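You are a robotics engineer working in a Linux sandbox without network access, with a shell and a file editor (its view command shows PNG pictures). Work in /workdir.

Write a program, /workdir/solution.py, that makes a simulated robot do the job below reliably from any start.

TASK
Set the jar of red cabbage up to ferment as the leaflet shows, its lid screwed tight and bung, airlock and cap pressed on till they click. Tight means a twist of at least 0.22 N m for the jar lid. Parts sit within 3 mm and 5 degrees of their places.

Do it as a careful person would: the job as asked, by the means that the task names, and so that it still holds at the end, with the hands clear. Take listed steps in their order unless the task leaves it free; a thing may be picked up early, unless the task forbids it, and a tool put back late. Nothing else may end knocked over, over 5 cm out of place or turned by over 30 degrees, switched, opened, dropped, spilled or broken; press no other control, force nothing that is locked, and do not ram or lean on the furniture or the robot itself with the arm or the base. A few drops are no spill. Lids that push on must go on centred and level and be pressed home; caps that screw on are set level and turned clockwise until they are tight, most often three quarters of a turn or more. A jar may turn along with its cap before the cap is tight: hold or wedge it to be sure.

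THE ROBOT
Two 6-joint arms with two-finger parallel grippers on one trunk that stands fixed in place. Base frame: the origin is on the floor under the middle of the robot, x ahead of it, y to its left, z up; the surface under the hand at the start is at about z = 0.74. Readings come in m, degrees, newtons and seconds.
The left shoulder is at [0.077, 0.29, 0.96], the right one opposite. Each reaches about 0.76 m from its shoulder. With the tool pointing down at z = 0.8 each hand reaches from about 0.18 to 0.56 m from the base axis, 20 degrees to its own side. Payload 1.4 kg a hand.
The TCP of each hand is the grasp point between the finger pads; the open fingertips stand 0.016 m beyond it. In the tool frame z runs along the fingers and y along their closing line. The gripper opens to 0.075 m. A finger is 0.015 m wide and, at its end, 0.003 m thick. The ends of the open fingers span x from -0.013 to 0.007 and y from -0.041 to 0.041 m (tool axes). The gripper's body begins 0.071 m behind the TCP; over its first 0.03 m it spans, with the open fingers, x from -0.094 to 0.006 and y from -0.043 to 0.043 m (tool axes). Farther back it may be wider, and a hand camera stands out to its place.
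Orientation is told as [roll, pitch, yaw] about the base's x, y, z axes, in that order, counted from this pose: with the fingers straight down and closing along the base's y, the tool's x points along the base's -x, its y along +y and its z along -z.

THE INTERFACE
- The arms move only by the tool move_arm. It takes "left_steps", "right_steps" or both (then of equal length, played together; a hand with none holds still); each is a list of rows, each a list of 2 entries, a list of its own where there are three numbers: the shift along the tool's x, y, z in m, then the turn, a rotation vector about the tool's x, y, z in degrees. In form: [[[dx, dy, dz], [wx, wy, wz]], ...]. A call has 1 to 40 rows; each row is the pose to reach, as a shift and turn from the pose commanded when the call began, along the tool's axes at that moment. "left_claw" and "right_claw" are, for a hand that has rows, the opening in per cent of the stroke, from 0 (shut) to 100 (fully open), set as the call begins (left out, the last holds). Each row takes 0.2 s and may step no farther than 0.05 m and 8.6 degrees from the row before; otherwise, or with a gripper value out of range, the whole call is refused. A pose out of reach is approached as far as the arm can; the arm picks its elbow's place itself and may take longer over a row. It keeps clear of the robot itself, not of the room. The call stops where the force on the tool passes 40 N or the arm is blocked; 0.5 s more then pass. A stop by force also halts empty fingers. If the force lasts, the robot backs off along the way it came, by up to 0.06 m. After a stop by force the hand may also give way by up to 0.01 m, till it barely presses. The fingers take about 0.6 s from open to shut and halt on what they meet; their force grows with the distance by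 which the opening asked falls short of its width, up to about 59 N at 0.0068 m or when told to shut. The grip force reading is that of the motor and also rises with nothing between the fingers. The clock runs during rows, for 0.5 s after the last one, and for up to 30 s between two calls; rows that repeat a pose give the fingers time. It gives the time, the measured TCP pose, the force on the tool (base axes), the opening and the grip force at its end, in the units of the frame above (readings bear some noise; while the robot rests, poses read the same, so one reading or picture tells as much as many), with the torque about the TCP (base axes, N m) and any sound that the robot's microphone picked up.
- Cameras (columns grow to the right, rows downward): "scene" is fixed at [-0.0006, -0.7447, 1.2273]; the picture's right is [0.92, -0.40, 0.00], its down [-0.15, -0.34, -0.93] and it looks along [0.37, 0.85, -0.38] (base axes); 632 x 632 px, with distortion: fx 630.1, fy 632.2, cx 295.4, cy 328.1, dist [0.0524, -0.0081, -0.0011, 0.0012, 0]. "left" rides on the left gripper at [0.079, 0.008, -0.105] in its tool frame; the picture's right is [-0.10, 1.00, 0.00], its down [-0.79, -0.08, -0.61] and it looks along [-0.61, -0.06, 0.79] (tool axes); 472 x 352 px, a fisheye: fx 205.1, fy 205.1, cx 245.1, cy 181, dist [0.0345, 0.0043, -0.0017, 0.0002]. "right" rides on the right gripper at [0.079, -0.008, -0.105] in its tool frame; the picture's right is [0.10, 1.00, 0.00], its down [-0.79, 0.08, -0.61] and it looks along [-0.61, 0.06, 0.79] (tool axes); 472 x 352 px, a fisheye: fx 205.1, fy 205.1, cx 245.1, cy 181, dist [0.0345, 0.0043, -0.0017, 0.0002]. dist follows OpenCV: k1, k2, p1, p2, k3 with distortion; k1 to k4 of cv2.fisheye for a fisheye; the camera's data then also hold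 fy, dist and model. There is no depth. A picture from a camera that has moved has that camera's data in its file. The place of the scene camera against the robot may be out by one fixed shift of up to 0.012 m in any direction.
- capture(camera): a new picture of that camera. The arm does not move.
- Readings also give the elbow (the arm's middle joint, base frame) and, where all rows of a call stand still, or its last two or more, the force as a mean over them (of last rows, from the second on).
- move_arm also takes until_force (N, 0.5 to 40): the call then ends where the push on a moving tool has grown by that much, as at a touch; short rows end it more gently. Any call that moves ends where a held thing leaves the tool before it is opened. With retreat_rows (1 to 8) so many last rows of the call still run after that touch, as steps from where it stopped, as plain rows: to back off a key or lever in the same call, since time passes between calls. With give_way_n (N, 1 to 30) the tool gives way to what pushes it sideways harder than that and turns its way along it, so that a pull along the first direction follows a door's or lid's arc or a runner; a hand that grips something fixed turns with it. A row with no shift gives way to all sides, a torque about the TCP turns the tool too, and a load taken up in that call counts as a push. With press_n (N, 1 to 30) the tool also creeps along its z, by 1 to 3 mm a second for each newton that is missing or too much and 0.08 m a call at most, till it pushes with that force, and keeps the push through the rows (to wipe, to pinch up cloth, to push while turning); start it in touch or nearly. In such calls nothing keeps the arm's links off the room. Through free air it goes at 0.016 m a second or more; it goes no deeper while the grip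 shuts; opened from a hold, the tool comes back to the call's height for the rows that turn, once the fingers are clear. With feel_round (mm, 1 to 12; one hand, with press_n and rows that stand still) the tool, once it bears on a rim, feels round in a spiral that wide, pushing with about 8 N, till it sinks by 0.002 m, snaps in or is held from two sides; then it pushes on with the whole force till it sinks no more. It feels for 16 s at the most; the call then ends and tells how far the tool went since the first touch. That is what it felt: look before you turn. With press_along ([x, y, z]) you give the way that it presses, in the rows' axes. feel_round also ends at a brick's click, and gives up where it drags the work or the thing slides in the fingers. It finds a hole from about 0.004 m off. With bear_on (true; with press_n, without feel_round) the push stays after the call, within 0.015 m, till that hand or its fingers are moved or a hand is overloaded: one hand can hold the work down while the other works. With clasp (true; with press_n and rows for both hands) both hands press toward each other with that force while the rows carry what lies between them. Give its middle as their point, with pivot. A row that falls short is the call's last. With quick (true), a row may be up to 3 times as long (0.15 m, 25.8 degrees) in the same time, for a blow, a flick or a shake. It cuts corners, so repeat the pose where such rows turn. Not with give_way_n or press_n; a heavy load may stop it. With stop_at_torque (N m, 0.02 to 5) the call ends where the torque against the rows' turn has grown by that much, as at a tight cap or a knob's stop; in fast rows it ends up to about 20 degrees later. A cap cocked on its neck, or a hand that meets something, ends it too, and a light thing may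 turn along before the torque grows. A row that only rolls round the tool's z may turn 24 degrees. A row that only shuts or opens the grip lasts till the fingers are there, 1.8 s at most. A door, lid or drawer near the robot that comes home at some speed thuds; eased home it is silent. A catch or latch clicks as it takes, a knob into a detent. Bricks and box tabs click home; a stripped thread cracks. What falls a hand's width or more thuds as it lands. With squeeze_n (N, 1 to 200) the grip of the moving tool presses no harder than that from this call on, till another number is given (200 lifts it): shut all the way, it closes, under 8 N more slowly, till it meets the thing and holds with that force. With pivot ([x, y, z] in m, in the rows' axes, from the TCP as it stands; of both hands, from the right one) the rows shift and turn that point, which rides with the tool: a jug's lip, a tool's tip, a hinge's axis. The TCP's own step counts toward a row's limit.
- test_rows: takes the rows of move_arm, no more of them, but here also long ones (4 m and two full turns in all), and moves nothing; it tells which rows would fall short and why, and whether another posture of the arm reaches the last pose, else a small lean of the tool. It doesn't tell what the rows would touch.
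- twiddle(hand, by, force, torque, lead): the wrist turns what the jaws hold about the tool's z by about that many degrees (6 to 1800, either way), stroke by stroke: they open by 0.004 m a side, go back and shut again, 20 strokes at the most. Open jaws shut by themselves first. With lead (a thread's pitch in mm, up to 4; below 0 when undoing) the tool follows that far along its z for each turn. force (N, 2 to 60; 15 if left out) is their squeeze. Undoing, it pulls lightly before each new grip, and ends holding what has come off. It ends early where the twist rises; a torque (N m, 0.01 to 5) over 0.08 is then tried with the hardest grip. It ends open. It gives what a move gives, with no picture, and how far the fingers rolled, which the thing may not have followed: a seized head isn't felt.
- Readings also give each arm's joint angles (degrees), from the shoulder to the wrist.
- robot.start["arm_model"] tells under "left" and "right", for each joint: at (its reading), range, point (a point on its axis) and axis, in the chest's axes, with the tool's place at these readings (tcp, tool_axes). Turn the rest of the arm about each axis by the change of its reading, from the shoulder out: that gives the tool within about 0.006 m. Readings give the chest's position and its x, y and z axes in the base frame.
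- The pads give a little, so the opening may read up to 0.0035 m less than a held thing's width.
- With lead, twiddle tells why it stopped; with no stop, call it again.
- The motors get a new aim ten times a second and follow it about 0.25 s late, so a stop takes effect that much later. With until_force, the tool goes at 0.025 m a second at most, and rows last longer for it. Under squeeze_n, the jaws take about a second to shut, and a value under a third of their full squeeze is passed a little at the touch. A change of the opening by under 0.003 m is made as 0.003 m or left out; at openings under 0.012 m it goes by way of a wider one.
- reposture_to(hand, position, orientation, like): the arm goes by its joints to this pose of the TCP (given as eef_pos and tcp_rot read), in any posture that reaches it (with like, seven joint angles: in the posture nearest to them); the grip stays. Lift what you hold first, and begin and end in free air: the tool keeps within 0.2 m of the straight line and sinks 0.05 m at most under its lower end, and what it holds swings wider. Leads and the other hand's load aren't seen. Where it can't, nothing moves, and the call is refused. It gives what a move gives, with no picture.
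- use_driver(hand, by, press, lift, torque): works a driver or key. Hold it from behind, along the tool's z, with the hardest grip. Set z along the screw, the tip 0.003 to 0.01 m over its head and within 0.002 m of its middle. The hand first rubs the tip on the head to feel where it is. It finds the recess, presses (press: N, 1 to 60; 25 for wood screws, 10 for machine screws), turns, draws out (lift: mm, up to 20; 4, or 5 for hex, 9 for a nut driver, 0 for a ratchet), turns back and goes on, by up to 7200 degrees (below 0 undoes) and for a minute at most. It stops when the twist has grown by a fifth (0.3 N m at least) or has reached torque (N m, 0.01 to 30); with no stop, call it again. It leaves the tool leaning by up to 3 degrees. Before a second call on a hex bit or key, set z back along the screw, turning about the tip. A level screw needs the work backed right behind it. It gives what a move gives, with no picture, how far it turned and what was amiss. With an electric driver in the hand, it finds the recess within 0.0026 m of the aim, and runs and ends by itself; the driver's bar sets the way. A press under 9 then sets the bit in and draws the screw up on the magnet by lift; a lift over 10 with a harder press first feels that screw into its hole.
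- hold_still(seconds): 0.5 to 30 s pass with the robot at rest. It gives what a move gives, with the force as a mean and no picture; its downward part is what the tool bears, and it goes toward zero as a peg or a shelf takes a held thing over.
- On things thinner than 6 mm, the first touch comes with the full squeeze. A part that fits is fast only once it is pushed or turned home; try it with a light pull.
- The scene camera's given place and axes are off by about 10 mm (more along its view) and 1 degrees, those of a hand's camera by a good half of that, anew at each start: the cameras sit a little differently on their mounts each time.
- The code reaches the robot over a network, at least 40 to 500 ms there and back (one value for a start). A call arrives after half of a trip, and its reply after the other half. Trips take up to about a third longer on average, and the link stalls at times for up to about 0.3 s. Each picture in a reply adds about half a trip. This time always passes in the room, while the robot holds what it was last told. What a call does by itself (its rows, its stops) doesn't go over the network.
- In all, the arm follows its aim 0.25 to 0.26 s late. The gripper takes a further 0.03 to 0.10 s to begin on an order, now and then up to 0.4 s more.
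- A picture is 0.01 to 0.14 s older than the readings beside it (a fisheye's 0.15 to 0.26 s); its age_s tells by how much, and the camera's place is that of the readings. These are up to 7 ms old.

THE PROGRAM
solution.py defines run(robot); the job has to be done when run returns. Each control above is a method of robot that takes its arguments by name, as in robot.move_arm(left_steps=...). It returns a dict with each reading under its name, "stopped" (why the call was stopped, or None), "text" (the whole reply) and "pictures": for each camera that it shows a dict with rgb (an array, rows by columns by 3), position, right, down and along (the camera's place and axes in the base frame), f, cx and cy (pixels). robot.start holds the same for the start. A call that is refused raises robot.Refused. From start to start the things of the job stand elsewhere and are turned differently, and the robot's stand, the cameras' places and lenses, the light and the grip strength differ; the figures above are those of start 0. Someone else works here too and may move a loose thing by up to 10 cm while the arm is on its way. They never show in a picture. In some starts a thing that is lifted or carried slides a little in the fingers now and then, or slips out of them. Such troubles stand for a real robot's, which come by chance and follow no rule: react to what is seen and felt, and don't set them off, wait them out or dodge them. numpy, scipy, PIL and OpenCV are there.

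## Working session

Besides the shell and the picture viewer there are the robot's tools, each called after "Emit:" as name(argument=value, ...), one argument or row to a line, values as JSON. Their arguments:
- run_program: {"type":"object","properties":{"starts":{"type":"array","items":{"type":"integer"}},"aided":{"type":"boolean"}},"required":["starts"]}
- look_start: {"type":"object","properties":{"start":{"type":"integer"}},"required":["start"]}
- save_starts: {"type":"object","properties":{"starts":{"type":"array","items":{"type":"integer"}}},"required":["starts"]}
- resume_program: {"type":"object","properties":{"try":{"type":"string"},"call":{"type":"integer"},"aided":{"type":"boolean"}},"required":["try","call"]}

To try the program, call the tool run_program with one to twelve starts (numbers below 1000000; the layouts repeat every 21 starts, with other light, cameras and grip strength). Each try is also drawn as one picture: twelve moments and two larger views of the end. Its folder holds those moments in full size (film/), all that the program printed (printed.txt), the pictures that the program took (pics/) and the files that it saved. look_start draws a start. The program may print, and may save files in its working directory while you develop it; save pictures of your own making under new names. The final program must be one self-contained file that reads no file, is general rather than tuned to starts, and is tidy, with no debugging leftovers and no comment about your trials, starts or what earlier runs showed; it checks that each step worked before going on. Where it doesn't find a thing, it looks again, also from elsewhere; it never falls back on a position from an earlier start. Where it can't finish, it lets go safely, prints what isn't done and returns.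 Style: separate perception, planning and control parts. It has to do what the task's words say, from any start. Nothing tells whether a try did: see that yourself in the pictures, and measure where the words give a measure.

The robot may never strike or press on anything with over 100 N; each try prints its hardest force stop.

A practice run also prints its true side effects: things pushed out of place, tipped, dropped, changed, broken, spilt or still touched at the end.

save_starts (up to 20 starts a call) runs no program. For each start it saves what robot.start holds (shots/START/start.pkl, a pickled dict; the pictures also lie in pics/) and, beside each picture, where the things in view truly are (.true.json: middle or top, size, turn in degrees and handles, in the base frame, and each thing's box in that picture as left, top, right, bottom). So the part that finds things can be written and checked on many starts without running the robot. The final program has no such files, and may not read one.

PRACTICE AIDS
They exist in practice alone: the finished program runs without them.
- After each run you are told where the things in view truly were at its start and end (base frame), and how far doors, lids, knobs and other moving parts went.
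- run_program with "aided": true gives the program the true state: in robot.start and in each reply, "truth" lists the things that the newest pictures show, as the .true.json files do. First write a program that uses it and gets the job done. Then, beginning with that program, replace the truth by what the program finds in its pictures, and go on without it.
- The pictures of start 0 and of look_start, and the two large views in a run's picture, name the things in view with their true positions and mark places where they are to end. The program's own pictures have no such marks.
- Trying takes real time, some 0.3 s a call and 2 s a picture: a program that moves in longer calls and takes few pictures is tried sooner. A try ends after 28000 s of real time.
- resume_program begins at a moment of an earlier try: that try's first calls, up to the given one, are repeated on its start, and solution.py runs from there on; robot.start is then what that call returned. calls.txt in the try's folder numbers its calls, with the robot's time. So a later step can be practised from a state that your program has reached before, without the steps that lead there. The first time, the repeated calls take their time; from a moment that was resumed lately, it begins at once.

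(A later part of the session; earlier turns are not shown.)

```bash
cd /workdir && sed -n 1,5p runs/051_start2326/calls.txt | cut -c1-300; awk '{print}' runs/051_start2326/calls.txt | sed -n 330,560p | cut -c1-150
```

```text
1 2.9 s move_arm
2 7.2 s move_arm
3 7.4 s capture
4 10.0 s move_arm
5 10.2 s capture
330 528.9 s capture
331 535.0 s move_arm
332 539.1 s move_arm
333 539.3 s capture
334 540.9 s move_arm
335 543.0 s move_arm
336 544.4 s move_arm
337 548.5 s move_arm
338 548.7 s capture
339 551.3 s move_arm
340 551.5 s capture
341 554.5 s move_arm
342 554.7 s capture
343 558.7 s move_arm
344 558.9 s capture
345 562.1 s move_arm
346 562.3 s capture
347 565.0 s move_arm
348 565.1 s capture
349 568.2 s move_arm
350 568.4 s capture
351 571.0 s move_arm
352 575.5 s move_arm
353 575.7 s capture
354 578.3 s move_arm
355 578.5 s capture
356 581.5 s move_arm
357 581.7 s capture
358 585.7 s move_arm
359 585.9 s capture
360 589.1 s move_arm
361 589.4 s capture
362 592.0 s move_arm
363 592.2 s capture
364 595.2 s move_arm
365 595.4 s capture
366 598.0 s move_arm
367 604.7 s move_arm
368 604.9 s capture
369 608.9 s move_arm
370 609.1 s capture
371 613.2 s move_arm
372 613.4 s capture
373 620.1 s move_arm
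374 620.3 s capture
375 622.3 s move_arm
376 622.5 s capture
377 624.2 s move_arm
378 626.1 s move_arm
379 628.2 s move_arm
380 628.4 s capture
381 634.7 s move_arm
382 634.9 s capture
383 637.4 s move_arm
384 644.1 s move_arm
385 644.3 s capture
386 644.6 s capture
387 647.0 s move_arm
388 648.2 s move_arm
389 649.6 s move_arm
390 650.9 s move_arm
391 652.2 s move_arm
392 653.5 s move_arm
393 654.8 s move_arm
394 655.1 s capture
395 655.5 s capture
396 657.2 s move_arm
397 658.5 s move_arm
398 659.8 s move_arm
399 661.1 s move_arm
400 661.3 s capture
401 661.6 s capture
402 663.2 s move_arm
403 664.5 s move_arm
404 665.9 s move_arm
405 666.1 s capture
406 666.4 s capture
407 668.6 s move_arm
408 668.8 s capture
409 669.1 s capture
410 670.7 s move_arm
411 672.0 s move_arm
412 673.4 s move_arm
413 674.7 s move_arm
414 676.0 s move_arm
415 677.3 s move_arm
416 678.7 s move_arm
417 680.0 s move_arm
418 681.3 s move_arm
419 682.6 s move_arm
420 683.9 s move_arm
421 685.2 s move_arm
422 686.5 s move_arm
423 687.8 s move_arm
424 689.1 s move_arm
425 690.4 s move_arm
426 691.7 s move_arm
427 693.0 s move_arm
428 694.3 s move_arm
429 695.6 s move_arm
430 697.0 s move_arm
431 698.3 s move_arm
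432 699.6 s move_arm
433 702.3 s move_arm
434 702.5 s capture
435 702.8 s capture
436 704.5 s move_arm
437 706.6 s move_arm
438 707.9 s move_arm
439 710.4 s move_arm
440 710.6 s capture
441 713.2 s move_arm
442 714.7 s move_arm
443 714.9 s capture
444 715.2 s capture
445 717.3 s move_arm
446 718.6 s move_arm
447 720.0 s move_arm
448 721.3 s move_arm
449 722.6 s move_arm
450 723.9 s move_arm
451 725.2 s move_arm
452 725.4 s capture
453 725.7 s capture
454 727.3 s move_arm
455 728.6 s move_arm
456 728.8 s capture
457 729.1 s capture
458 730.8 s move_arm
459 731.0 s capture
460 731.3 s capture
461 733.6 s move_arm
462 733.8 s capture
463 734.1 s capture
464 735.7 s move_arm
465 737.1 s move_arm
466 738.4 s move_arm
467 739.7 s move_arm
468 741.0 s move_arm
469 742.3 s move_arm
470 743.6 s move_arm
471 744.9 s move_arm
472 746.2 s move_arm
473 747.5 s move_arm
474 748.9 s move_arm
475 750.1 s move_arm
476 751.5 s move_arm
477 752.8 s move_arm
478 754.1 s move_arm
479 755.4 s move_arm
480 756.7 s move_arm
481 758.0 s move_arm
482 759.3 s move_arm
483 760.6 s move_arm
484 761.9 s move_arm
485 763.2 s move_arm
486 764.6 s move_arm
487 767.2 s move_arm
488 767.5 s capture
489 767.8 s capture
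490 769.6 s move_arm
491 771.5 s move_arm
492 778.3 s move_arm
493 784.0 s move_arm
494 784.2 s capture
495 786.2 s move_arm
496 786.4 s capture
497 787.9 s move_arm
498 790.0 s move_arm
499 791.3 s move_arm
500 792.7 s move_arm
501 794.0 s move_arm
502 795.3 s move_arm
503 796.6 s move_arm
504 797.9 s move_arm
505 799.2 s move_arm
506 800.6 s move_arm
507 801.9 s move_arm
508 803.2 s move_arm
509 804.5 s move_arm
510 805.8 s move_arm
511 807.1 s move_arm
512 808.4 s move_arm
513 809.8 s move_arm
514 811.1 s move_arm
515 812.5 s move_arm
516 813.8 s move_arm
517 815.7 s move_arm
518 815.9 s capture
519 816.3 s capture
520 817.9 s move_arm
521 820.1 s move_arm
522 821.4 s move_arm
523 823.9 s move_arm
524 824.1 s capture
525 826.7 s move_arm
526 832.4 s move_arm
527 832.6 s capture
528 832.9 s capture
529 834.8 s move_arm
530 836.1 s move_arm
531 837.4 s move_arm
532 838.7 s move_arm
533 840.0 s move_arm
534 840.2 s capture
535 840.5 s capture
536 842.2 s move_arm
537 843.5 s move_arm
538 843.7 s capture
539 844.0 s capture
540 846.0 s move_arm
541 846.2 s capture
542 846.5 s capture
543 848.2 s move_arm
544 849.5 s move_arm
545 850.8 s move_arm
546 852.1 s move_arm
547 853.4 s move_arm
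548 854.7 s move_arm
549 856.0 s move_arm
550 857.3 s move_arm
551 858.6 s move_arm
552 860.0 s move_arm
553 861.3 s move_arm
554 862.6 s move_arm
555 863.9 s move_arm
556 865.2 s move_arm
557 866.5 s move_arm
558 867.8 s move_arm
559 869.2 s move_arm
560 870.6 s move_arm
```

```bash
cd /workdir && ls runs/051_start2326/pics | grep png | tail -90 | tr '\n' ' '; echo; cat src/40_control.py
```

```text
386_left.png 388_left.png 390_left.png 393_left.png 395_left.png 398_right.png 400_right.png 402_right.png 404_right.png 406_right.png 408_right.png 411_right.png 414_left.png 416_left.png 418_left.png 420_left.png 422_left.png 427_left.png 429_left.png 432_left.png 433_right.png 441_left.png 442_right.png 447_left.png 449_right.png 453_left.png 454_right.png 456_left.png 457_right.png 483_left.png 484_right.png 489_left.png 492_left.png 493_right.png 501_left.png 502_right.png 505_left.png 506_right.png 508_left.png 509_right.png 511_left.png 513_right.png 538_left.png 539_right.png 545_left.png 547_left.png 569_left.png 570_right.png 576_left.png 579_left.png 580_right.png 586_left.png 587_right.png 590_left.png 591_right.png 593_left.png 594_right.png 616_left.png 617_right.png 622_left.png 624_left.png 647_left.png 648_right.png 654_left.png 655_right.png 658_left.png 660_left.png 667_left.png 668_right.png 670_left.png 672_left.png 675_left.png 677_left.png 679_left.png 681_left.png 683_left.png 686_right.png 688_right.png 690_right.png 692_right.png 694_right.png 696_right.png 698_right.png 702_left.png 704_left.png 727_left.png 728_right.png 735_left.png 736_right.png 740_left.png 
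# =============================================================================
# Control: moving, gripping and looking
# =============================================================================


class Trouble(Exception):
    """Something did not go as planned; the step may be tried anew."""


class Unreachable(Trouble):
    """An arm can't get somewhere, and hasn't set out."""

    def __init__(self, side, message):
        super().__init__(message)
        self.side = side


def read_pose(reply, side):
    R = Rotation.from_euler("xyz", reply[side + "_tcp_rot"], degrees=True).as_matrix()
    return pose(R @ FINGERS_DOWN, reply[side + "_eef_pos"])


def as_row(T):
    return [T[:3, 3].tolist(), (rot_vector(T[:3, :3]) / DEG).tolist()]


STILL = as_row(np.eye(4))

# How far each joint gives under a torque (rad per N m): in its motor, which is read, and beyond it.
MOTOR_GIVE = np.array([0.1, 0.1, 0.1, 4.0, 4.0, 5.0]) * DEG
LINK_GIVE = np.array([0.04, 0.05, 0.18, 0.4, 0.8, 0.5]) * DEG

# The arm counts as blocked once its command leads it by 0.1 m. A push that leans a little outward
# bends the wrist less, so that more force is to be had within that lead.
LONGEST_LEAD = 0.093
PRESS_LEAN = 0.12


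class Rig:
    """The robot's arms and cameras. The tool poses that it takes and gives are true ones, as estimated."""

    def __init__(self, robot, world):
        self.robot, self.world = robot, world
        self.opening = dict.fromkeys(SIDES, STROKE)
        self.whites, self.sounds = {side: [] for side in SIDES}, ""
        self._note(robot.start)
        self.aim = dict(self.read)
        self.given_mounts = {side: inverse(self.read[side]) @ View(robot.start["pictures"][side]).given_pose
                             for side in SIDES}

    def _note(self, reply):
        self.reply = reply
        self.sounds += str(reply.get("heard") or "")
        self.read = {side: read_pose(reply, side) for side in SIDES}
        self.q = {side: solve_joints(side, self.read[side]) for side in SIDES}

    def tool(self, side):
        return self.world.tool(side, self.q[side])

    def heading(self, side):
        """The level direction in which a hand points, at right angles to its closing line."""
        return heading_of(self.tool(side)[:3, 1]) - np.pi / 2

    def pose_of(self, name):
        return self.world.pose_of(name, self.q)

    def width(self, side):
        return self.reply[side + "_grip_width"]

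    def force(self, side):
        return np.array(self.reply.get(side + "_mean force", self.reply[side + "_force"]))

    def room(self, side, **options):
        return Room(self.world, side, max(self.opening[side], self.width(side)), self.q, **options)

    def moment_of(self, pictures):
        views = {camera: View(picture) for camera, picture in pictures.items()}
        for camera, view in views.items():
            whites = self.whites[camera]
            if (white := view.table_colour(whites)) is not None:
                whites.append(white)
            view.balance(whites[-1] if whites else TABLE_COLOUR)
        return Moment(dict(self.q), views)

    def capture(self, *cameras):
        return self.moment_of({camera: self.robot.capture(camera=camera)["pictures"][camera] for camera in cameras})

    def command(self, side, rows, opening=None, **options):
        """One call of move_arm."""
        if opening is not None:
            self.opening[side] = opening
            options[side + "_claw"] = float(np.clip(100 * opening / STROKE, 0, 100))
        try:
            self._note(self.robot.move_arm(**{side + "_steps": rows}, **options))
        except self.robot.Refused as refusal:
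            raise Trouble(f"a move of the {side} arm was refused: {refusal}") from refusal
        if self.reply["stopped"]:
            self.aim[side] = self.read[side]
            raise Trouble(f"the {side} arm was stopped: {self.reply['stopped']}")

    def lead(self, side, path, rest=2, opening=None):
        """Command rows of joint readings and rest at the last one, even if a load holds the arm back."""
        tools = forward(side, np.array(list(path) + [path[-1]] * rest))
        for chunk in np.array_split(tools, -(-len(tools) // 40)):
            self.command(side, [as_row(T) for T in inverse(self.aim[side]) @ chunk], opening)
            self.aim[side], opening = chunk[-1], None

    def way_to(self, side, goal):
        return list(joint_line(solve_joints(side, self.aim[side]), goal, 3 * DEG))

    def relax(self, side):
        """Stop pushing on anything."""
        self.lead(side, self.way_to(side, self.q[side]))

    def follow(self, side, path, **options):
        """Run through rows of joint readings in free air. Later moves make up for how the arm trails."""
        self.lead(side, path, **options)
        lag = twist_between(self.aim[side], self.read[side])
        self.aim[side] = nudged(self.aim[side], lag / 2 if length(lag[:3]) < 8 * MM else lag)
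        if length(lag[:3]) > 0.03:
            raise Trouble(f"the {side} arm didn't get where it should")

    def line(self, side, goal, step=0.012, **options):
        """Move the tool straight to a pose."""
        start = self.tool(side)
        twist = twist_between(start, goal)
        count = int(max(length(twist[:3]) / step, length(twist[3:]) / (3 * DEG))) + 1
        poses = np.array([nudged(start, twist * (i + 1) / count) for i in range(count)])
        self.follow(side, self.world.joints_for(side, poses), **options)

    def settle(self, side, goal, tolerance, point=GRASP_POINT):
        """Move to a pose close by, and again while friction leaves a point of the tool off sideways."""
        for _ in range(7):
            self.line(side, goal)
            if length((carry(self.tool(side), point) - carry(goal, point))[:2]) < tolerance:
                break

    def travel(self, side, goal, opening=None):
        """Go to joint readings by a way that is clear of the room."""
        room = self.room(side)
        room.opening = max(room.opening, opening or 0)
        corners = plan_path(room, self.q[side], goal, WIDE_BERTH) or plan_path(room, self.q[side], goal, NARROW_BERTH)
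        if corners is None:
            raise Unreachable(side, f"no clear way for the {side} arm")
        path = [self.q[side]]
        for corner in corners:
            tools = forward(side, joint_line(path[-1], corner, 1 * DEG))
            steps = np.array([twist_between(a, b) for a, b in zip(tools, tools[1:])] + [np.zeros(6)])
            fastest = max(length(steps[:, :3]).max() / 0.035, length(steps[:, 3:]).max() / (7 * DEG), 1 / 6)
            path += list(joint_line(path[-1], corner, 1 * DEG / fastest)) + [corner]
        self.follow(side, path[1:], opening=opening)

    def go(self, side, T, opening=None):
        self.travel(side, self.world.joints_for(side, T), opening)

    def park(self, side):
        if np.abs(self.q[side] - PARKED[side]).max() > 2 * DEG:
            self.travel(side, PARKED[side])

    def loaded_joints(self, side, T, point, force):
        """Joints to command so that a point of the tool at T exerts a force."""
        q = self.world.joints_for(side, T)
        return q + (MOTOR_GIVE + LINK_GIVE) * load_torques(side, q, point, force)

    def press(self, side, point, most, travel):
        """Push a point of the tool down, ever harder, till something snaps home.

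        The soft joints are led ahead by what they will give. Ends unloaded; returns the force reached.
        """
        start, idle = self.tool(side), self.force(side)
        way = PRESS_LEAN * outward(side, start) - UP
        torques = load_torques(side, self.q[side], point, way)
        give = load_torques(side, self.q[side], point, -UP) @ ((MOTOR_GIVE + LINK_GIVE) * torques)
        sunk, force, felt, trim = 0.0, 0.0, np.zeros(3), np.zeros(3)
        while not self.snapped() and felt[2] < most and force < most + 8 and sunk < travel:
            force += min(2.5, (3 * MM if force < 2 else 6 * MM) / max(give, 1e-4))
            goal = self.loaded_joints(side, shifted(start, -sunk * UP), point, force * way + trim)
            if length((forward(side, goal) - self.read[side])[:3, 3]) > LONGEST_LEAD:
                break
            try:
                self.lead(side, self.way_to(side, goal))
            except Trouble:
                break
            felt = self.force(side) - idle
            bent = LINK_GIVE * torques * np.clip(felt[2], 0, force)
            depth = (carry(start, point) - carry(self.world.tool(side, self.q[side] - bent), point))[2]
            force, sunk = max(force - (depth - sunk) / max(give, 5e-4), 0), depth
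            aside = felt + felt[2] * way
            if felt[2] > 3 and length(aside) > 1:
                trim = np.clip(trim + 0.4 * (aside - unit(aside)), -6, 6)
        self.lead(side, self.way_to(side, self.world.joints_for(side, shifted(start, -sunk * UP))))
        return felt[2]

    def snapped(self):
        return "snap" in self.sounds or "click" in self.sounds

    def shut(self, side, squeeze):
        self.command(side, [STILL] * 3, 0.0, squeeze_n=squeeze)
        return self.width(side)

    def open(self, side, opening):
        self.command(side, [STILL] * 2, opening)
```

```bash
cd /workdir && ls dev && cat dev/full.py && cat dev/build.py && cat dev/res.py
```

```text
__pycache__
b_cab.py
b_roll.py
bench.py
bias.py
build.py
cal1.py
cal2.py
cal3.py
cal4.py
cal_run.py
cam.py
drop.py
drop2.py
e1.py
e2.py
e3.py
e4.py
e5.py
e6.py
e7.py
e8.py
edgevar.py
ent.py
ent2.py
feat.py
fing.pkl
fing.py
fric.py
full.py
harness.py
ins.py
kin.py
kin0.py
lay.py
lead.py
leaf.py
mont.py
moves.py
offs.py
offw.py
ov.py
ovw.sh
rel.py
relook.py
replay.py
replay2.py
res.py
runs.txt
rz.py
shape.py
slides.py
sol.py
sph.py
stiff.py
stiff2.py
stk.py
t_beam.py
t_cap.py
t_cap2.py
t_cov.py
t_first.py
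t_free.py
t_kick.py
t_lidin.py
t_line.py
t_open.py
t_pickerr.py
t_plan.py
t_plan2.py
t_prop.py
t_rest.py
t_slips.py
t_survey.py
t_sv.py
t_top.py
t_turn.py
t_unload.py
t_way.py
t_white.py
t_white2.py
tr.py
unused.py
v1.py
vis.py
x1.py
x_cap.py
x_drop.py
x_flip.py
x_lay.py
zoom.py
def steps(job):
    job.survey();job.spy.say('lost',job.lost);checkpoint(job,'survey')
    for name in PARTS:
        job.spy.say('=====',name)
        job.complete(name);job.spy.say('=====',compare(job,name));checkpoint(job,name.replace(' ',''))
    job.finish()
def run(robot): guarded(fresh(robot),steps)
import glob,sys
def source(): return ''.join(open(f).read() for f in sorted(glob.glob('/workdir/src/*.py'))).rstrip()+'\n'
if __name__=='__main__':
    s=source()
    open('/workdir/dev/sol.py','w').write(s)
    if len(sys.argv)>1 and sys.argv[1]=='final': open('/workdir/solution.py','w').write(s)
    elif len(sys.argv)>1: open('/workdir/solution.py','w').write(s+'\n\n'+open('/workdir/dev/harness.py').read()+''.join(open(f).read() for f in sys.argv[2:]))
def steps(job):
    for name in PARTS[PARTS.index(FROM):]:
        job.spy.say('=====',name)
        job.complete(name);job.spy.say('=====',compare(job,name));checkpoint(job,name.replace(' ',''))
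    job.finish()
def run(robot): guarded(restore(robot,STATE),steps)
```

```bash
cd /workdir && cat > /tmp/m1.py <<'E'
import sys,cv2,numpy as np
d=sys.argv[1]; names=sys.argv[3:]
ims=[]
for n in names:
    im=cv2.imread(f'{d}/pics/{n}.png'); 
    im=im[40:300,110:380]
    im=cv2.resize(im,None,fx=1.5,fy=1.5,interpolation=cv2.INTER_CUBIC)
    cv2.putText(im,n,(4,16),0,0.55,(0,255,255),2); ims.append(im)
while len(ims)%4: ims.append(np.zeros_like(ims[0]))
cv2.imwrite(sys.argv[2],np.vstack([np.hstack(ims[i:i+4]) for i in range(0,len(ims),4)]))
E
python3 /tmp/m1.py runs/051_start2326 /tmp/a.png 427_left 429_left 441_left 442_right 447_left 449_right 453_left 454_right 456_left 457_right 483_left 484_right; cat dev/harness.py
```

```text
# ---------------------------------------------------------------- dev harness
import pickle as _pk, sys as _sys, traceback as _tb, time as _time
np.set_printoptions(precision=1,suppress=True,linewidth=200)
_NM={'pickle weight':'weight','jar lid':'lid','rubber bung':'bung','airlock float':'float','airlock cap':'cap','pickling jar':'jar','pressing grid':'grid','airlock':'airlock','airlock stand':'stand','leaflet':'leaflet'}
class Spy:
    def __init__(s,robot):
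        s._r=robot;s.start=robot.start;s.Refused=robot.Refused;s.n=0;s.log=[('start',{},robot.start)];s.f=open('trace.txt','w');s.truth=robot.start.get('truth');s.looks=[];s.events=[]
    def say(s,*a):
        print(*a,file=s.f,flush=True)
    def __getattr__(s,name):
        fn=getattr(s._r,name)
        def call(**kw):
            r=fn(**kw);s.n+=1;s.log.append((name,kw,r));s.truth=r.get('truth',s.truth)
            if name=='capture': s.say('#%d capture %s'%(s.n,kw['camera']));return r
            sd='left' if 'left_steps' in kw or kw.get('hand')=='left' else 'right'
            rows=kw.get(sd+'_steps');o={k:(np.round(v,2).tolist() if not isinstance(v,str) else v) for k,v in kw.items() if not k.endswith('_steps')}
            extra={k:v for k,v in r.items() if not k.startswith(('left','right','chest')) and k not in('t','text','pictures','truth','stopped')}
            s.say('#%d t%.0f %s %s n%d d%s %s -> p%s F%s M%s w%.1f g%.0f %s %s'%(s.n,r['t'],name[:4],sd[0],len(rows or []),np.array(rows[-1][0])*1000 if rows else '',o or '',np.array(r[sd+'_eef_pos'])*1000,np.array(r.get(sd+'_mean force',r[sd+'_force'])),r[sd+'_ft_torque'],r[sd+'_grip_width']*1000,r[sd+'_grasp_force'],'STOP '+str(r['stopped']) if r['stopped'] else '',extra or ''))
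            return r
        return call
    def close(s):
        _pk.dump(s.log,open('log.pkl','wb'));_pk.dump(s.looks,open('looks.pkl','wb'));_pk.dump(s.events,open('events.pkl','wb'))
def state_of(job):
    w=job.world
    d={k:v for k,v in w.__dict__.items() if k!='things'}
    d['things']={n:dict(t.__dict__) for n,t in w.things.items()}
    return _pk.loads(_pk.dumps(dict(world=d,rig={k:v for k,v in job.rig.__dict__.items() if k in('opening','whites','given_mounts')},job={k:v for k,v in job.__dict__.items() if k not in('world','rig','first','spy')})))
def world_from(d,w=None):
    w=w or World();w.__dict__.update(_pk.loads(_pk.dumps(d)));th=w.things;w.things={}
    for n,x in th.items():
        t=Thing(x['kind'],x['pose']);t.__dict__.update(x);w.things[n]=t
    return w
def checkpoint(job,tag):
    _pk.dump(state_of(job),open('state_%s.pkl'%tag,'wb'));job.spy.say('== checkpoint',tag,job.spy.n)
def restore(robot,path):
    st=_pk.load(open('/workdir/runs/'+path,'rb'));spy=Spy(robot)
    pics=_pk.load(open('/workdir/shots/0/start.pkl','rb'))['pictures']
    spy.start=dict(robot.start,pictures=pics)
    job=Job(spy);job.spy=spy;job.lost=set();job.searched=set();world_from(st['world'],job.world);job.rig.__dict__.update(st['rig']);job.__dict__.update(st['job']);job.rig._note(robot.start);job.rig.aim=dict(job.rig.read)
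    return job
def fresh(robot):
    spy=Spy(robot);job=Job(spy);job.spy=spy;return job
def true_of(job,name):
    if not job.spy.truth or name not in job.world.things: return None
    k=job.world.things[name].kind;m=middle_of(k,job.rig.pose_of(name))
    c=[x for x in job.spy.truth if _NM.get(x['name'])==k]
    return min(c,key=lambda x:np.linalg.norm(np.array(x['centre'])-m)) if c else None
def compare(job,name,ref='jar'):
    a,b=true_of(job,name),true_of(job,ref)
    if a is None or b is None: return name+' no truth'
    T=job.rig.pose_of(name);est=(middle_of(job.world.things[name].kind,T)-job.rig.pose_of(ref)[:3,3])*1000
    tr=(np.array(a['centre'])-np.r_[b['centre'][:2],b['foot_top_z'][0]])*1000
    return '%s true%s tilt%s est%s tilt%.1f err%s'%(name,tr,a['tilt'],est,angle_between(T[:3,2],UP)/DEG,est-tr)
World.doubt=lambda self,name: np.sqrt(np.diag(self.covariance)[self.slots[name]])
_DEPTH=[0]
def _wrap(name):
    fn=getattr(World,name)
    def f(self,*a,**k):
        job=_JOB[0]
        if job is not None and not _DEPTH[0]: job.spy.events.append((name,job.spy.n,_pk.loads(_pk.dumps((a,k)))))
        _DEPTH[0]+=1
        try: return fn(self,*a,**k)
        finally: _DEPTH[0]-=1
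    setattr(World,name,f)
for _n in('put','loosen','grip','let_go','attach','slide','set_looks'): _wrap(_n)
_capture=Rig.capture
def _spy_capture(self,*c):
    m=_capture(self,*c);m.n=self.robot.n;m.white=dict(self.white);return m
Rig.capture=_spy_capture
Rig.white=property(lambda self:{k:v[-1] for k,v in self.whites.items() if v})
_observe=World.observe
def _spy_observe(self,moments,*a,**k):
    job=_JOB[0]
    if job is not None: job.spy.events.append(('observe',job.spy.n,[dict(n=getattr(m,'n',0),q=m.q,cams=list(m.views),white=getattr(m,'white',dict(job.rig.white))) for m in moments]))
    if job is None or len(moments)>1: return _observe(self,moments,*a,**k)
    before=state_of(job)['world'];r=_observe(self,moments,*a,**k);m=moments[0]
    job.spy.looks.append(dict(n=job.spy.n,q=m.q,cams=list(m.views),white=dict(job.rig.white),before=before,after=state_of(job)['world']))
    job.spy.say('   seen',' '.join('%s.%s:%d/%d'%(c[0],n.replace('weight ','w') if k!='cabbage' else 'cab',v[1],v[0]) for (c,n,k),v in m.counts.items() if v[0]>15))
    for n,t in self.things.items():
        if t.holder: job.spy.say('   held',compare(job,n),'inhand',carry(t.pose,UP*GRIPS[t.kind].height)*1000,'sd',self.doubt(n)[:3]*1000)
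    if _sys._getframe(2).f_code.co_name=='check': job.spy.say('   check',compare(job,job.stack[-1]),m.shares(job.stack[-1]))
    return r
World.observe=_spy_observe
def _tell(cls,name):
    fn=getattr(cls,name)
    def f(self,*a,**k):
        if _JOB[0] is not None: _JOB[0].spy.say('--',name,*[x for x in a if isinstance(x,str)])
        return fn(self,*a,**k)
    setattr(cls,name,f)
for _n in('scan','tug','put_down','press_again','grasp','bring','enter','press_home','screw_lid','recover'): _tell(Job,_n)
_tell(World,'has_moved')
_fs=World.follow_slide
def _spy_fs(self,name,view,height):
    a=self.things[name].pose;_DEPTH[0]+=1
    try: _fs(self,name,view,height)
    finally: _DEPTH[0]-=1
    b=self.things[name].pose
    if a is not b and _JOB[0] is not None: _JOB[0].spy.say('   slid',(carry(b,UP*height)-carry(a,UP*height))*1000,twist_between(a,b)[4]/DEG)
World.follow_slide=_spy_fs
_JOB=[None]
def guarded(job,fn):
    _JOB[0]=job
    try: fn(job)
    except Trouble as t: print('GAVE UP',t);job.finish()
    except Exception: _tb.print_exc(limit=-3,file=_sys.stdout)
    finally: job.spy.close()

_print=print
def print(*a,**k):
    _print(*a,**k)
    if _JOB[0] is not None and 'file' not in k: _JOB[0].spy.say('!!',*a)
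```

View /tmp/a.png

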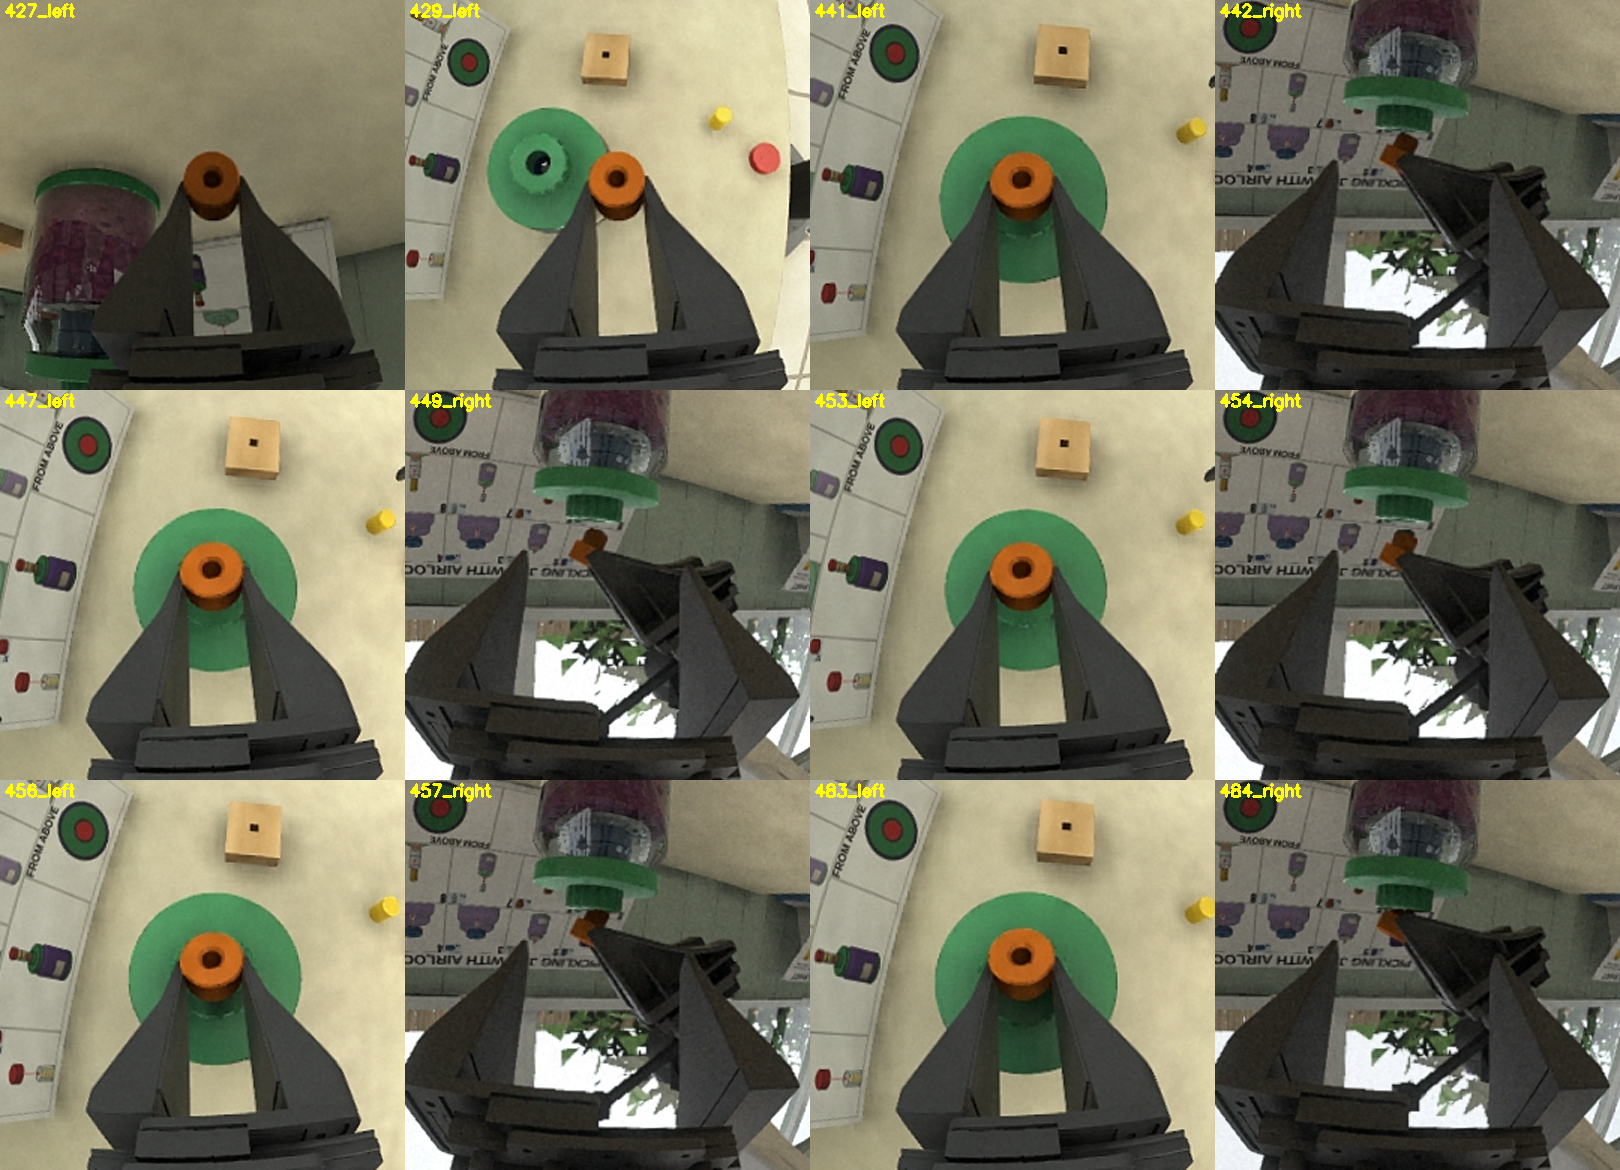

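```bash
cd /workdir && ls runs/051_start2326/pics | grep png | sed -n 85,125p | tr '\n' ' '; cat > /tmp/m2.py <<'E'
import sys,cv2,numpy as np
d=sys.argv[1]; names=sys.argv[3:]
ims=[]
for n in names:
    im=cv2.imread(f'{d}/pics/{n}.png')
    cv2.putText(im,n,(4,16),0,0.55,(0,255,255),2); ims.append(im)
while len(ims)%3: ims.append(np.zeros_like(ims[0]))
cv2.imwrite(sys.argv[2],np.vstack([np.hstack(ims[i:i+3]) for i in range(0,len(ims),3)]))
E
python3 /tmp/m2.py runs/051_start2326 /tmp/a.png 414_left 416_left 418_left 420_left 422_left 427_left 429_left 432_left 433_right; cat runs/051_start2326/pics/422_left.json
```

```text
232_right.png 234_left.png 235_right.png 240_left.png 243_left.png 257_left.png 271_left.png 285_left.png 300_left.png 316_left.png 330_left.png 345_left.png 358_left.png 372_left.png 373_right.png 377_left.png 382_left.png 384_left.png 386_left.png 388_left.png 390_left.png 393_left.png 395_left.png 398_right.png 400_right.png 402_right.png 404_right.png 406_right.png 408_right.png 411_right.png 414_left.png 416_left.png 418_left.png 420_left.png 422_left.png 427_left.png 429_left.png 432_left.png 433_right.png 441_left.png 442_right.png {"position": [0.4347, 0.3036, 0.837], "right": [0.5059, 0.8573, 0.0959], "down": [0.2445, -0.2491, 0.9371], "along": [0.8272, -0.4506, -0.3357], "f": 205.1, "cx": 245.1, "cy": 181.0, "fy": 205.1, "dist": [0.0345, 0.0043, -0.0017, 0.0002], "model": "fisheye", "age_s": 0.213}
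```

View /tmp/a.png

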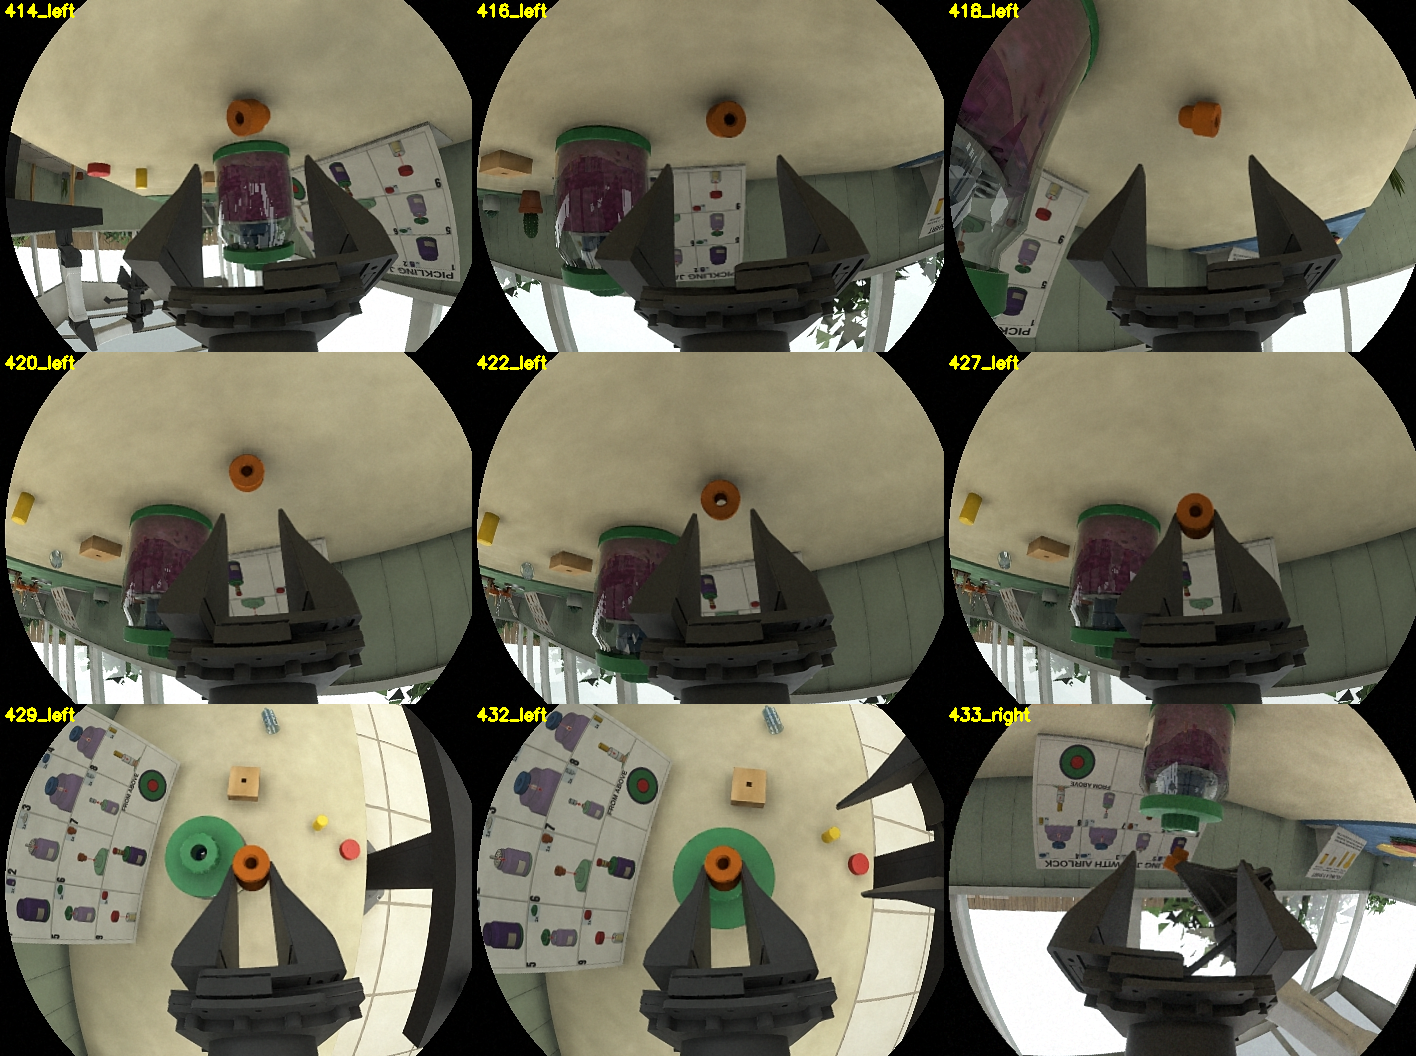

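```bash
cd /workdir && cat src/25_world.py
```

```text
# An arm's errors: joint offsets, give under its own weight, shift of its base, nudge of its tool.
ARM_ERROR_MEAN = np.r_[np.zeros(6), np.array([0.04, 0.1, 0.4, 0.8]) * DEG, np.zeros(9)]
ARM_ERROR_SPREAD = np.r_[np.array([0.6, 1, 2, 3, 1, 2.5]) * DEG, np.array([0.06, 0.3, 0.5, 0.7]) * DEG,
                         np.array([15, 2.5, 5]) * MM, [0.7 * MM] * 3, [0.3 * DEG] * 3]
PLAY_SPREAD = np.repeat([1.0 * MM, 0.6 * DEG], 3)
IN_HAND_SPREAD = np.r_[np.array([1, 0.3, 1]) * MM, np.array([0.4, 1.5, 0.4]) * DEG]
ALONG_PADS = np.array([1, 0, 1, 0, 1, 0])
DEPTH_SPREAD = 2.5 * MM
SLIDES, SLIDE_TURNS = np.arange(-9, 10) * MM, np.arange(-14, 15, 2) * DEG
USUAL_REACHES, WIDE_REACHES = (12, 6, 3, 2), (20, 20, 10, 6, 3, 2)
EDGE_SLACK = {"cabbage": 0.5, "airlock": 0.4, "sunk float": 0.4, "grid": 0.25, "jar": 0.25}
SHAPE_SLACK, HELD_GIVE = 0.1 * MM, 1.0
FOUND_SHARE = {"cabbage": 0.25, "airlock": 0.3, "sunk float": 0.3}


def spread(across, height, tilt_degrees, yaw_degrees=0.01):
    """Standard deviations of a pose, from millimetres and degrees."""
    return np.r_[np.array([across, across, height]) * MM,
                 np.array([tilt_degrees, tilt_degrees, yaw_degrees]) * DEG]


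def spread_on_table(T, across):
    """Standard deviations of the pose T of a thing that rests on the table; lying, it may be turned."""
    return spread(across, 0.3, 0.3, 1.5 * across if is_lying(T) else 0.01)


class Thing:
    """A thing of the job. Its pose is in the base frame, or in the tool of the hand that holds it.

    looks names the outlines by which it is measured in pictures; resting is where it was picked from.
    """

    def __init__(self, kind, T):
        self.kind, self.pose, self.resting, self.holder = kind, T, T, None
        self.looks = {"jar": ("cabbage", "jar"), "stand": ()}.get(kind, (kind,))


class Moment:
    """Pictures taken while both arms stood still at the joint readings q."""

    def __init__(self, q, views):
        self.q, self.views = q, views
        self.counts = {}

    def shares(self, name):
        """For each outline of a thing: its kind, how many of its points were in sight and how many were found."""
        return [(kind, *counts) for (_, other, kind), counts in self.counts.items() if other == name]

    def shows(self, name, share=0.45):
        """Whether some picture shows this share of a thing's outline; less is asked of what is seen through glass."""
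        return any(found >= max(15, FOUND_SHARE.get(kind, share) * expected)
                   for kind, expected, found in self.shares(name))

    def misses(self, name):
        """Whether the pictures should have shown a thing well, and don't."""
        expected, found = np.sum([(0, 0)] + [share[1:] for share in self.shares(name)], 0)
        return expected > 60 and found < 0.1 * expected


class World:
    """Estimates of the things' poses and of the robot's own errors, with one joint covariance."""

    def __init__(self):
        self.errors = {side: ARM_ERROR_MEAN.copy() for side in SIDES}
        self.play = {side: np.zeros(6) for side in SIDES}
        self.mounts, self.things, self.slots = {}, {}, {}
        self.covariance = np.zeros((0, 0))
        self.leaflet, self.table_borders = None, None
        for side in SIDES:
            self._reset_slot(side, ARM_ERROR_SPREAD)

    def _reset_slot(self, name, deviations):
        if name not in self.slots:
            self.slots[name] = np.arange(len(deviations)) + len(self.covariance)
            self.covariance = np.pad(self.covariance, (0, len(deviations)))
        slot = self.slots[name]
        self.covariance[slot, :] = self.covariance[:, slot] = 0
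        self.covariance[slot, slot] = deviations ** 2

    def put(self, name, T, deviations, holder=None):
        """Forget what was known about a thing's pose and start from T."""
        thing = self.things.setdefault(name, Thing(name.split()[0], T))
        thing.pose, thing.holder = T, holder
        self._reset_slot(name, deviations)

    def loosen(self, name, deviations, height=0.0):
        """Allow for a shift of a thing and a turn about the point of its axis at this height."""
        lever = np.eye(6)
        lever[:3, 3:] = skew(height * self.things[name].pose[:3, 2])
        self.covariance[np.ix_(self.slots[name], self.slots[name])] += lever * deviations ** 2 @ lever.T

    def loosen_in_hand(self, name, height, amount):
        """Allow for a held thing having slid along the pads by some amount; across them it hardly moves."""
        self.loosen(name, IN_HAND_SPREAD * (0.3 + amount * ALONG_PADS), height)

    def grip(self, name, side, q, height):
        """A thing is now in a hand, whose pads have centred it and set it square."""
        T = inverse(self.tool(side, q[side])) @ self.things[name].pose
        held_point = carry(T, UP * height) * [1, 0, 1]
        R = swing(T[:3, 2], T[:3, 2] * [1, 0, 1]) @ T[:3, :3]
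        self.put(name, pose(R, held_point - height * R[:, 2]), np.full(6, 1e-4), side)
        self.loosen(name, IN_HAND_SPREAD, height)
        slot = self.slots[name][:3]
        self.covariance[np.ix_(slot, slot)] += np.outer(*[DEPTH_SPREAD * self.sight_line(side)] * 2)

    def let_go(self, name, q, deviations, rest=None):
        """A thing has left the hand; rest is the pose whose height and turn it has settled in."""
        T = self.pose_of(name, q)
        self.put(name, T if rest is None else pose(rest[:3, :3], np.r_[T[:2, 3], rest[2, 3]]), deviations)

    def attach(self, name, base, height, deviations):
        """A thing now stands on the axis of another one, at this height over the table."""
        self.put(name, standing(self.things[base].pose[:2, 3], TABLE_Z + height), deviations)
        own, other = self.slots[name][:2], self.slots[base][:2]
        self.covariance[own, :] += self.covariance[other, :]
        self.covariance[:, own] += self.covariance[:, other]

    def slide(self, names, deviation, shift=0.0):
        """Some things have moved together, by shift give or take a sideways deviation."""
        for name in names:
            self.things[name].pose = shifted(self.things[name].pose, shift)
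        for axis in (0, 1):
            slots = [self.slots[name][axis] for name in names]
            self.covariance[np.ix_(slots, slots)] += deviation ** 2

    def set_looks(self, name, *looks):
        self.things[name].looks = looks

    def held_by(self, side):
        return next((name for name, thing in self.things.items() if thing.holder == side), None)

    def joint_errors(self, side, q):
        errors = self.errors[side]
        return errors[:6] + np.r_[0, errors[6:10], 0] * gravity_torques(side, q)

    def tool(self, side, q):
        """True pose of the tool when the joints read q."""
        errors = self.errors[side]
        T = forward(side, q + self.joint_errors(side, q)) @ nudged(np.eye(4), errors[13:])
        return nudged(shifted(T, errors[10:13]), self.play[side])

    def joints_for(self, side, T):
        """Joint readings at which the tool is truly at T."""
        errors = self.errors[side]
        T = shifted(nudged(T, -self.play[side]), -errors[10:13]) @ inverse(nudged(np.eye(4), errors[13:]))
        q = true_q = solve_joints(side, T)
        for _ in range(3):
            q = true_q - self.joint_errors(side, q)
        straight = true_q[..., 2:3] < STRAIGHT_ELBOW - 5 * DEG
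        return np.where(straight, true_q, q)

    def pose_of(self, name, q):
        thing = self.things[name]
        return thing.pose if thing.holder is None else self.tool(thing.holder, q[thing.holder]) @ thing.pose

    def aim_views(self, moment):
        """Give each picture of a moment the pose that the present estimates say it has."""
        for camera, view in moment.views.items():
            view.pose = self.tool(camera, moment.q[camera]) @ self.mounts[camera]

    def absorb(self, moments, measure, reaches, keep=True):
        """Fit the estimates to what measure(moment, camera, poses, reach) finds in the pictures.

        measure returns {name: function of the thing's pose in the camera giving normal equations}.
        The pictures are measured anew for each reach. With keep false the covariance stays as it was.
        """
        size = len(self.covariance)
        prior = np.zeros((size + 12 * len(moments),) * 2)
        scale = np.sqrt(np.diag(self.covariance))
        prior[:size, :size] = np.linalg.inv(self.covariance / np.outer(scale, scale)) / np.outer(scale, scale)
        prior[size:, size:] = np.diag(np.tile(PLAY_SPREAD, 2 * len(moments)) ** -2.0)
        before = (dict(self.errors), {name: thing.pose for name, thing in self.things.items()})
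        plays = size + np.arange(12 * len(moments)).reshape(-1, 2, 6)
        x = np.zeros(len(prior))
        for reach in reaches:
            slopes = [{side: self._tool_slopes(side, m.q[side]) for side in SIDES} for m in moments]
            terms = {}
            for _ in range(3):
                H, g = prior.copy(), prior @ x
                for i, moment in enumerate(moments):
                    self.play = dict(zip(SIDES, x[plays[i]]))
                    self.aim_views(moment)
                    tools = {side: self.tool(side, moment.q[side]) for side in SIDES}
                    poses = {name: thing.pose if thing.holder is None else tools[thing.holder] @ thing.pose
                             for name, thing in self.things.items()}
                    for camera, view in moment.views.items():
                        local = {name: inverse(view.pose) @ T for name, T in poses.items()}
                        if (i, camera) not in terms:
                            terms[i, camera] = measure(moment, camera, local, reach)
                        for name, equations in terms[i, camera].items():
                            A = self._pose_slopes(name, poses[name], camera, view, tools, slopes[i], plays[i], len(x))
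                            information, pull = equations(local[name])
                            H += A.T @ information @ A
                            g += A.T @ pull
                x = x - np.linalg.solve(H, g)
                self._apply(before, x)
        for i, moment in enumerate(moments):
            self.play = dict(zip(SIDES, x[plays[i]]))
            self.aim_views(moment)
        if keep:
            scale = np.sqrt(np.diag(H))
            self.covariance = (np.linalg.inv(H / np.outer(scale, scale)) / np.outer(scale, scale))[:size, :size]

    def _apply(self, before, x):
        errors, poses = before
        self.errors = {side: errors[side] + x[self.slots[side]] for side in SIDES}
        for name, thing in self.things.items():
            thing.pose = nudged(poses[name], x[self.slots[name]])

    def _tool_slopes(self, side, q):
        """How the true tool pose is nudged by each of the arm's errors."""
        tool, joints = forward(side, q + self.errors[side][:6]), jacobian(side, q + self.errors[side][:6])
        give = (joints * gravity_torques(side, q))[:, 1:5]
        return np.c_[joints, give, np.eye(6)[:, :3], np.kron(np.eye(2), tool[:3, :3])]

    def _pose_slopes(self, name, T, camera, view, tools, slopes, plays, size):
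        """How a thing's pose in a camera is nudged by each unknown."""
        def lever(origin):
            return np.block([[np.eye(3), -skew(T[:3, 3] - origin)], [np.zeros((3, 3)), np.eye(3)]])

        A = np.zeros((6, size))
        holder = self.things[name].holder
        A[:, self.slots[name]] = np.kron(np.eye(2), tools[holder][:3, :3] if holder else np.eye(3))
        for side, sign in ((holder, 1), (camera, -1)):
            if side is not None:
                A[:, self.slots[side]] += sign * lever(tools[side][:3, 3]) @ slopes[side]
                A[:, plays[SIDES.index(side)]] += sign * lever(tools[side][:3, 3])
        return np.kron(np.eye(2), view.pose[:3, :3].T) @ A

    def observe(self, moments, reaches=USUAL_REACHES):
        """Refine everything from the outlines in the pictures; each moment keeps what it showed.

        A wide search leaves out top rims: where a sheen pales a top, it would take the near rim for the far one.
        """
        def measure(moment, camera, local, reach):
            view, terms = moment.views[camera], {}
            for name, T in local.items():
                thing, sightings = self.things[name], []
                own_reach, give = (min(reach, 3), HELD_GIVE) if thing.holder == camera else (reach, 0.0)
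                for kind in thing.looks:
                    search = EdgeSearch(view, kind, T, own_reach, self._screens(name, kind, local), own_reach <= 3)
                    expected, found = moment.counts[camera, name, kind] = search.counts
                    edges = search.edges()
                    if own_reach > USUAL_REACHES[0] and kind in OPAQUE:
                        edges = Edges(*(column[edges.points[:, 2] < height_of(kind)] for column in edges))
                    if len(edges.points) >= 10 and (found > 0.2 * expected or thing.holder):
                        sightings.append((kind, edges))
                if sightings:
                    terms[name] = outline_equations(view, sightings, own_reach, give)
            return terms

        self.absorb(moments, measure, reaches)

    def follow_slide(self, name, view, height):
        """Find how a held thing has slid and turned about the point of its axis at this height, if at all.

        A slide along the camera's line of sight hardly shows, so that is only allowed for.
        """
        thing = self.things[name]
        back, sight = inverse(self.mounts[thing.holder]), self.sight_line(thing.holder)
        aside, depth, turn = (values.ravel() for values in np.meshgrid(SLIDES, SLIDES[::3], SLIDE_TURNS))
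        extents = np.hypot(aside, 0.04 * turn)
        shifts, turns = np.outer(aside, np.cross(sight, [0, 1, 0])), np.outer(turn, [0, 1, 0])
        slid = 0.0
        for _ in range(3):
            twists = np.c_[shifts + np.cross(height * thing.pose[:3, 2], turns), turns]
            search = EdgeSearch(view, thing.kind, back @ thing.pose, 18, by_contrast=True)
            slopes = edge_slopes(view, search.expected, back @ thing.pose) @ np.kron(np.eye(2), back[:3, :3])
            support = search.support(twists @ slopes.T + np.outer(depth, slopes[:, :3] @ sight))
            best = np.argmax(support - 0.1 * (extents > 0.1 * MM) - 0.012 * np.hypot(extents, depth) / MM)
            if extents[best] < 0.1 * MM:
                break
            thing.pose, slid = nudged(thing.pose, twists[best]), slid + extents[best]
        self.loosen_in_hand(name, height, min(slid / MM, 3))

    def sight_line(self, side):
        """The direction, in the tool, in which a hand's camera sees what the fingers hold."""
        return unit(self.mounts[side][:3, 3] * [-1, 0, -1])

    def has_moved(self, name, moment):
        """Whether a picture bears out some other place of a thing on the table far better than the present one."""
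        view = next(iter(moment.views.values()))
        local = {other: inverse(view.pose) @ self.pose_of(other, moment.q) for other in self.things}

        def support(x, y):
            local[name] = inverse(view.pose) @ shifted(self.things[name].pose, (x, y, 0))
            return sum(EdgeSearch(view, kind, local[name], 5, self._screens(name, kind, local)).counts[1]
                       for kind in self.things[name].looks)

        steps = np.arange(-0.1, 0.101, 0.01)
        return max(support(x, y) for x in steps for y in steps) > 1.6 * support(0, 0) + 10

    def _screens(self, name, kind, local):
        """Shapes and poses of the things that may hide a thing from the camera, and from how far behind it.

        One of the same colour hides its outline from behind as well.
        """
        middle = middle_of(kind, local[name])
        for other, T in local.items():
            other_kind = blob_kind(other)
            if (other == name and kind != "jar") or (kind == "sunk float" and other == "airlock"):
                continue
            centre = middle_of(other_kind, T)
            if angle_between(centre, middle) < 0.08 / length(centre) + 0.08 / length(middle):
                yield SHAPES[other_kind], T, -2 * MM
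                if other != name and COLOURS[self.things[other].kind][0] == COLOURS[kind][0]:
                    yield np.add(SHAPES[self.things[other].kind], np.array([2, -2, 2]) * MM), T, 1.0


def outline_equations(view, sightings, reach, give):
    def equations(T):
        shape_slack = SHAPE_SLACK * view.focal[0] / length(T[:3, 3])
        parts = [edge_information(view, edges, T, reach / 2.5, np.hypot(EDGE_SLACK.get(kind, 0.15), shape_slack), give)
                 for kind, edges in sightings]
        return sum(part[0] for part in parts), sum(part[1] for part in parts)
    return equations


def blob_equations(view, name, pixel, tolerance):
    """Normal equations that draw the middle of a thing to a pixel."""
    kind = blob_kind(name)
    edges = Edges(np.tile(UP * blob_height(kind), (2, 1)), np.tile(pixel, (2, 1)), np.eye(2))
    return lambda T: edge_information(view, edges, T, tolerance)


def blob_kind(name):
    return "cabbage" if name == "jar" else name.split()[0]
```

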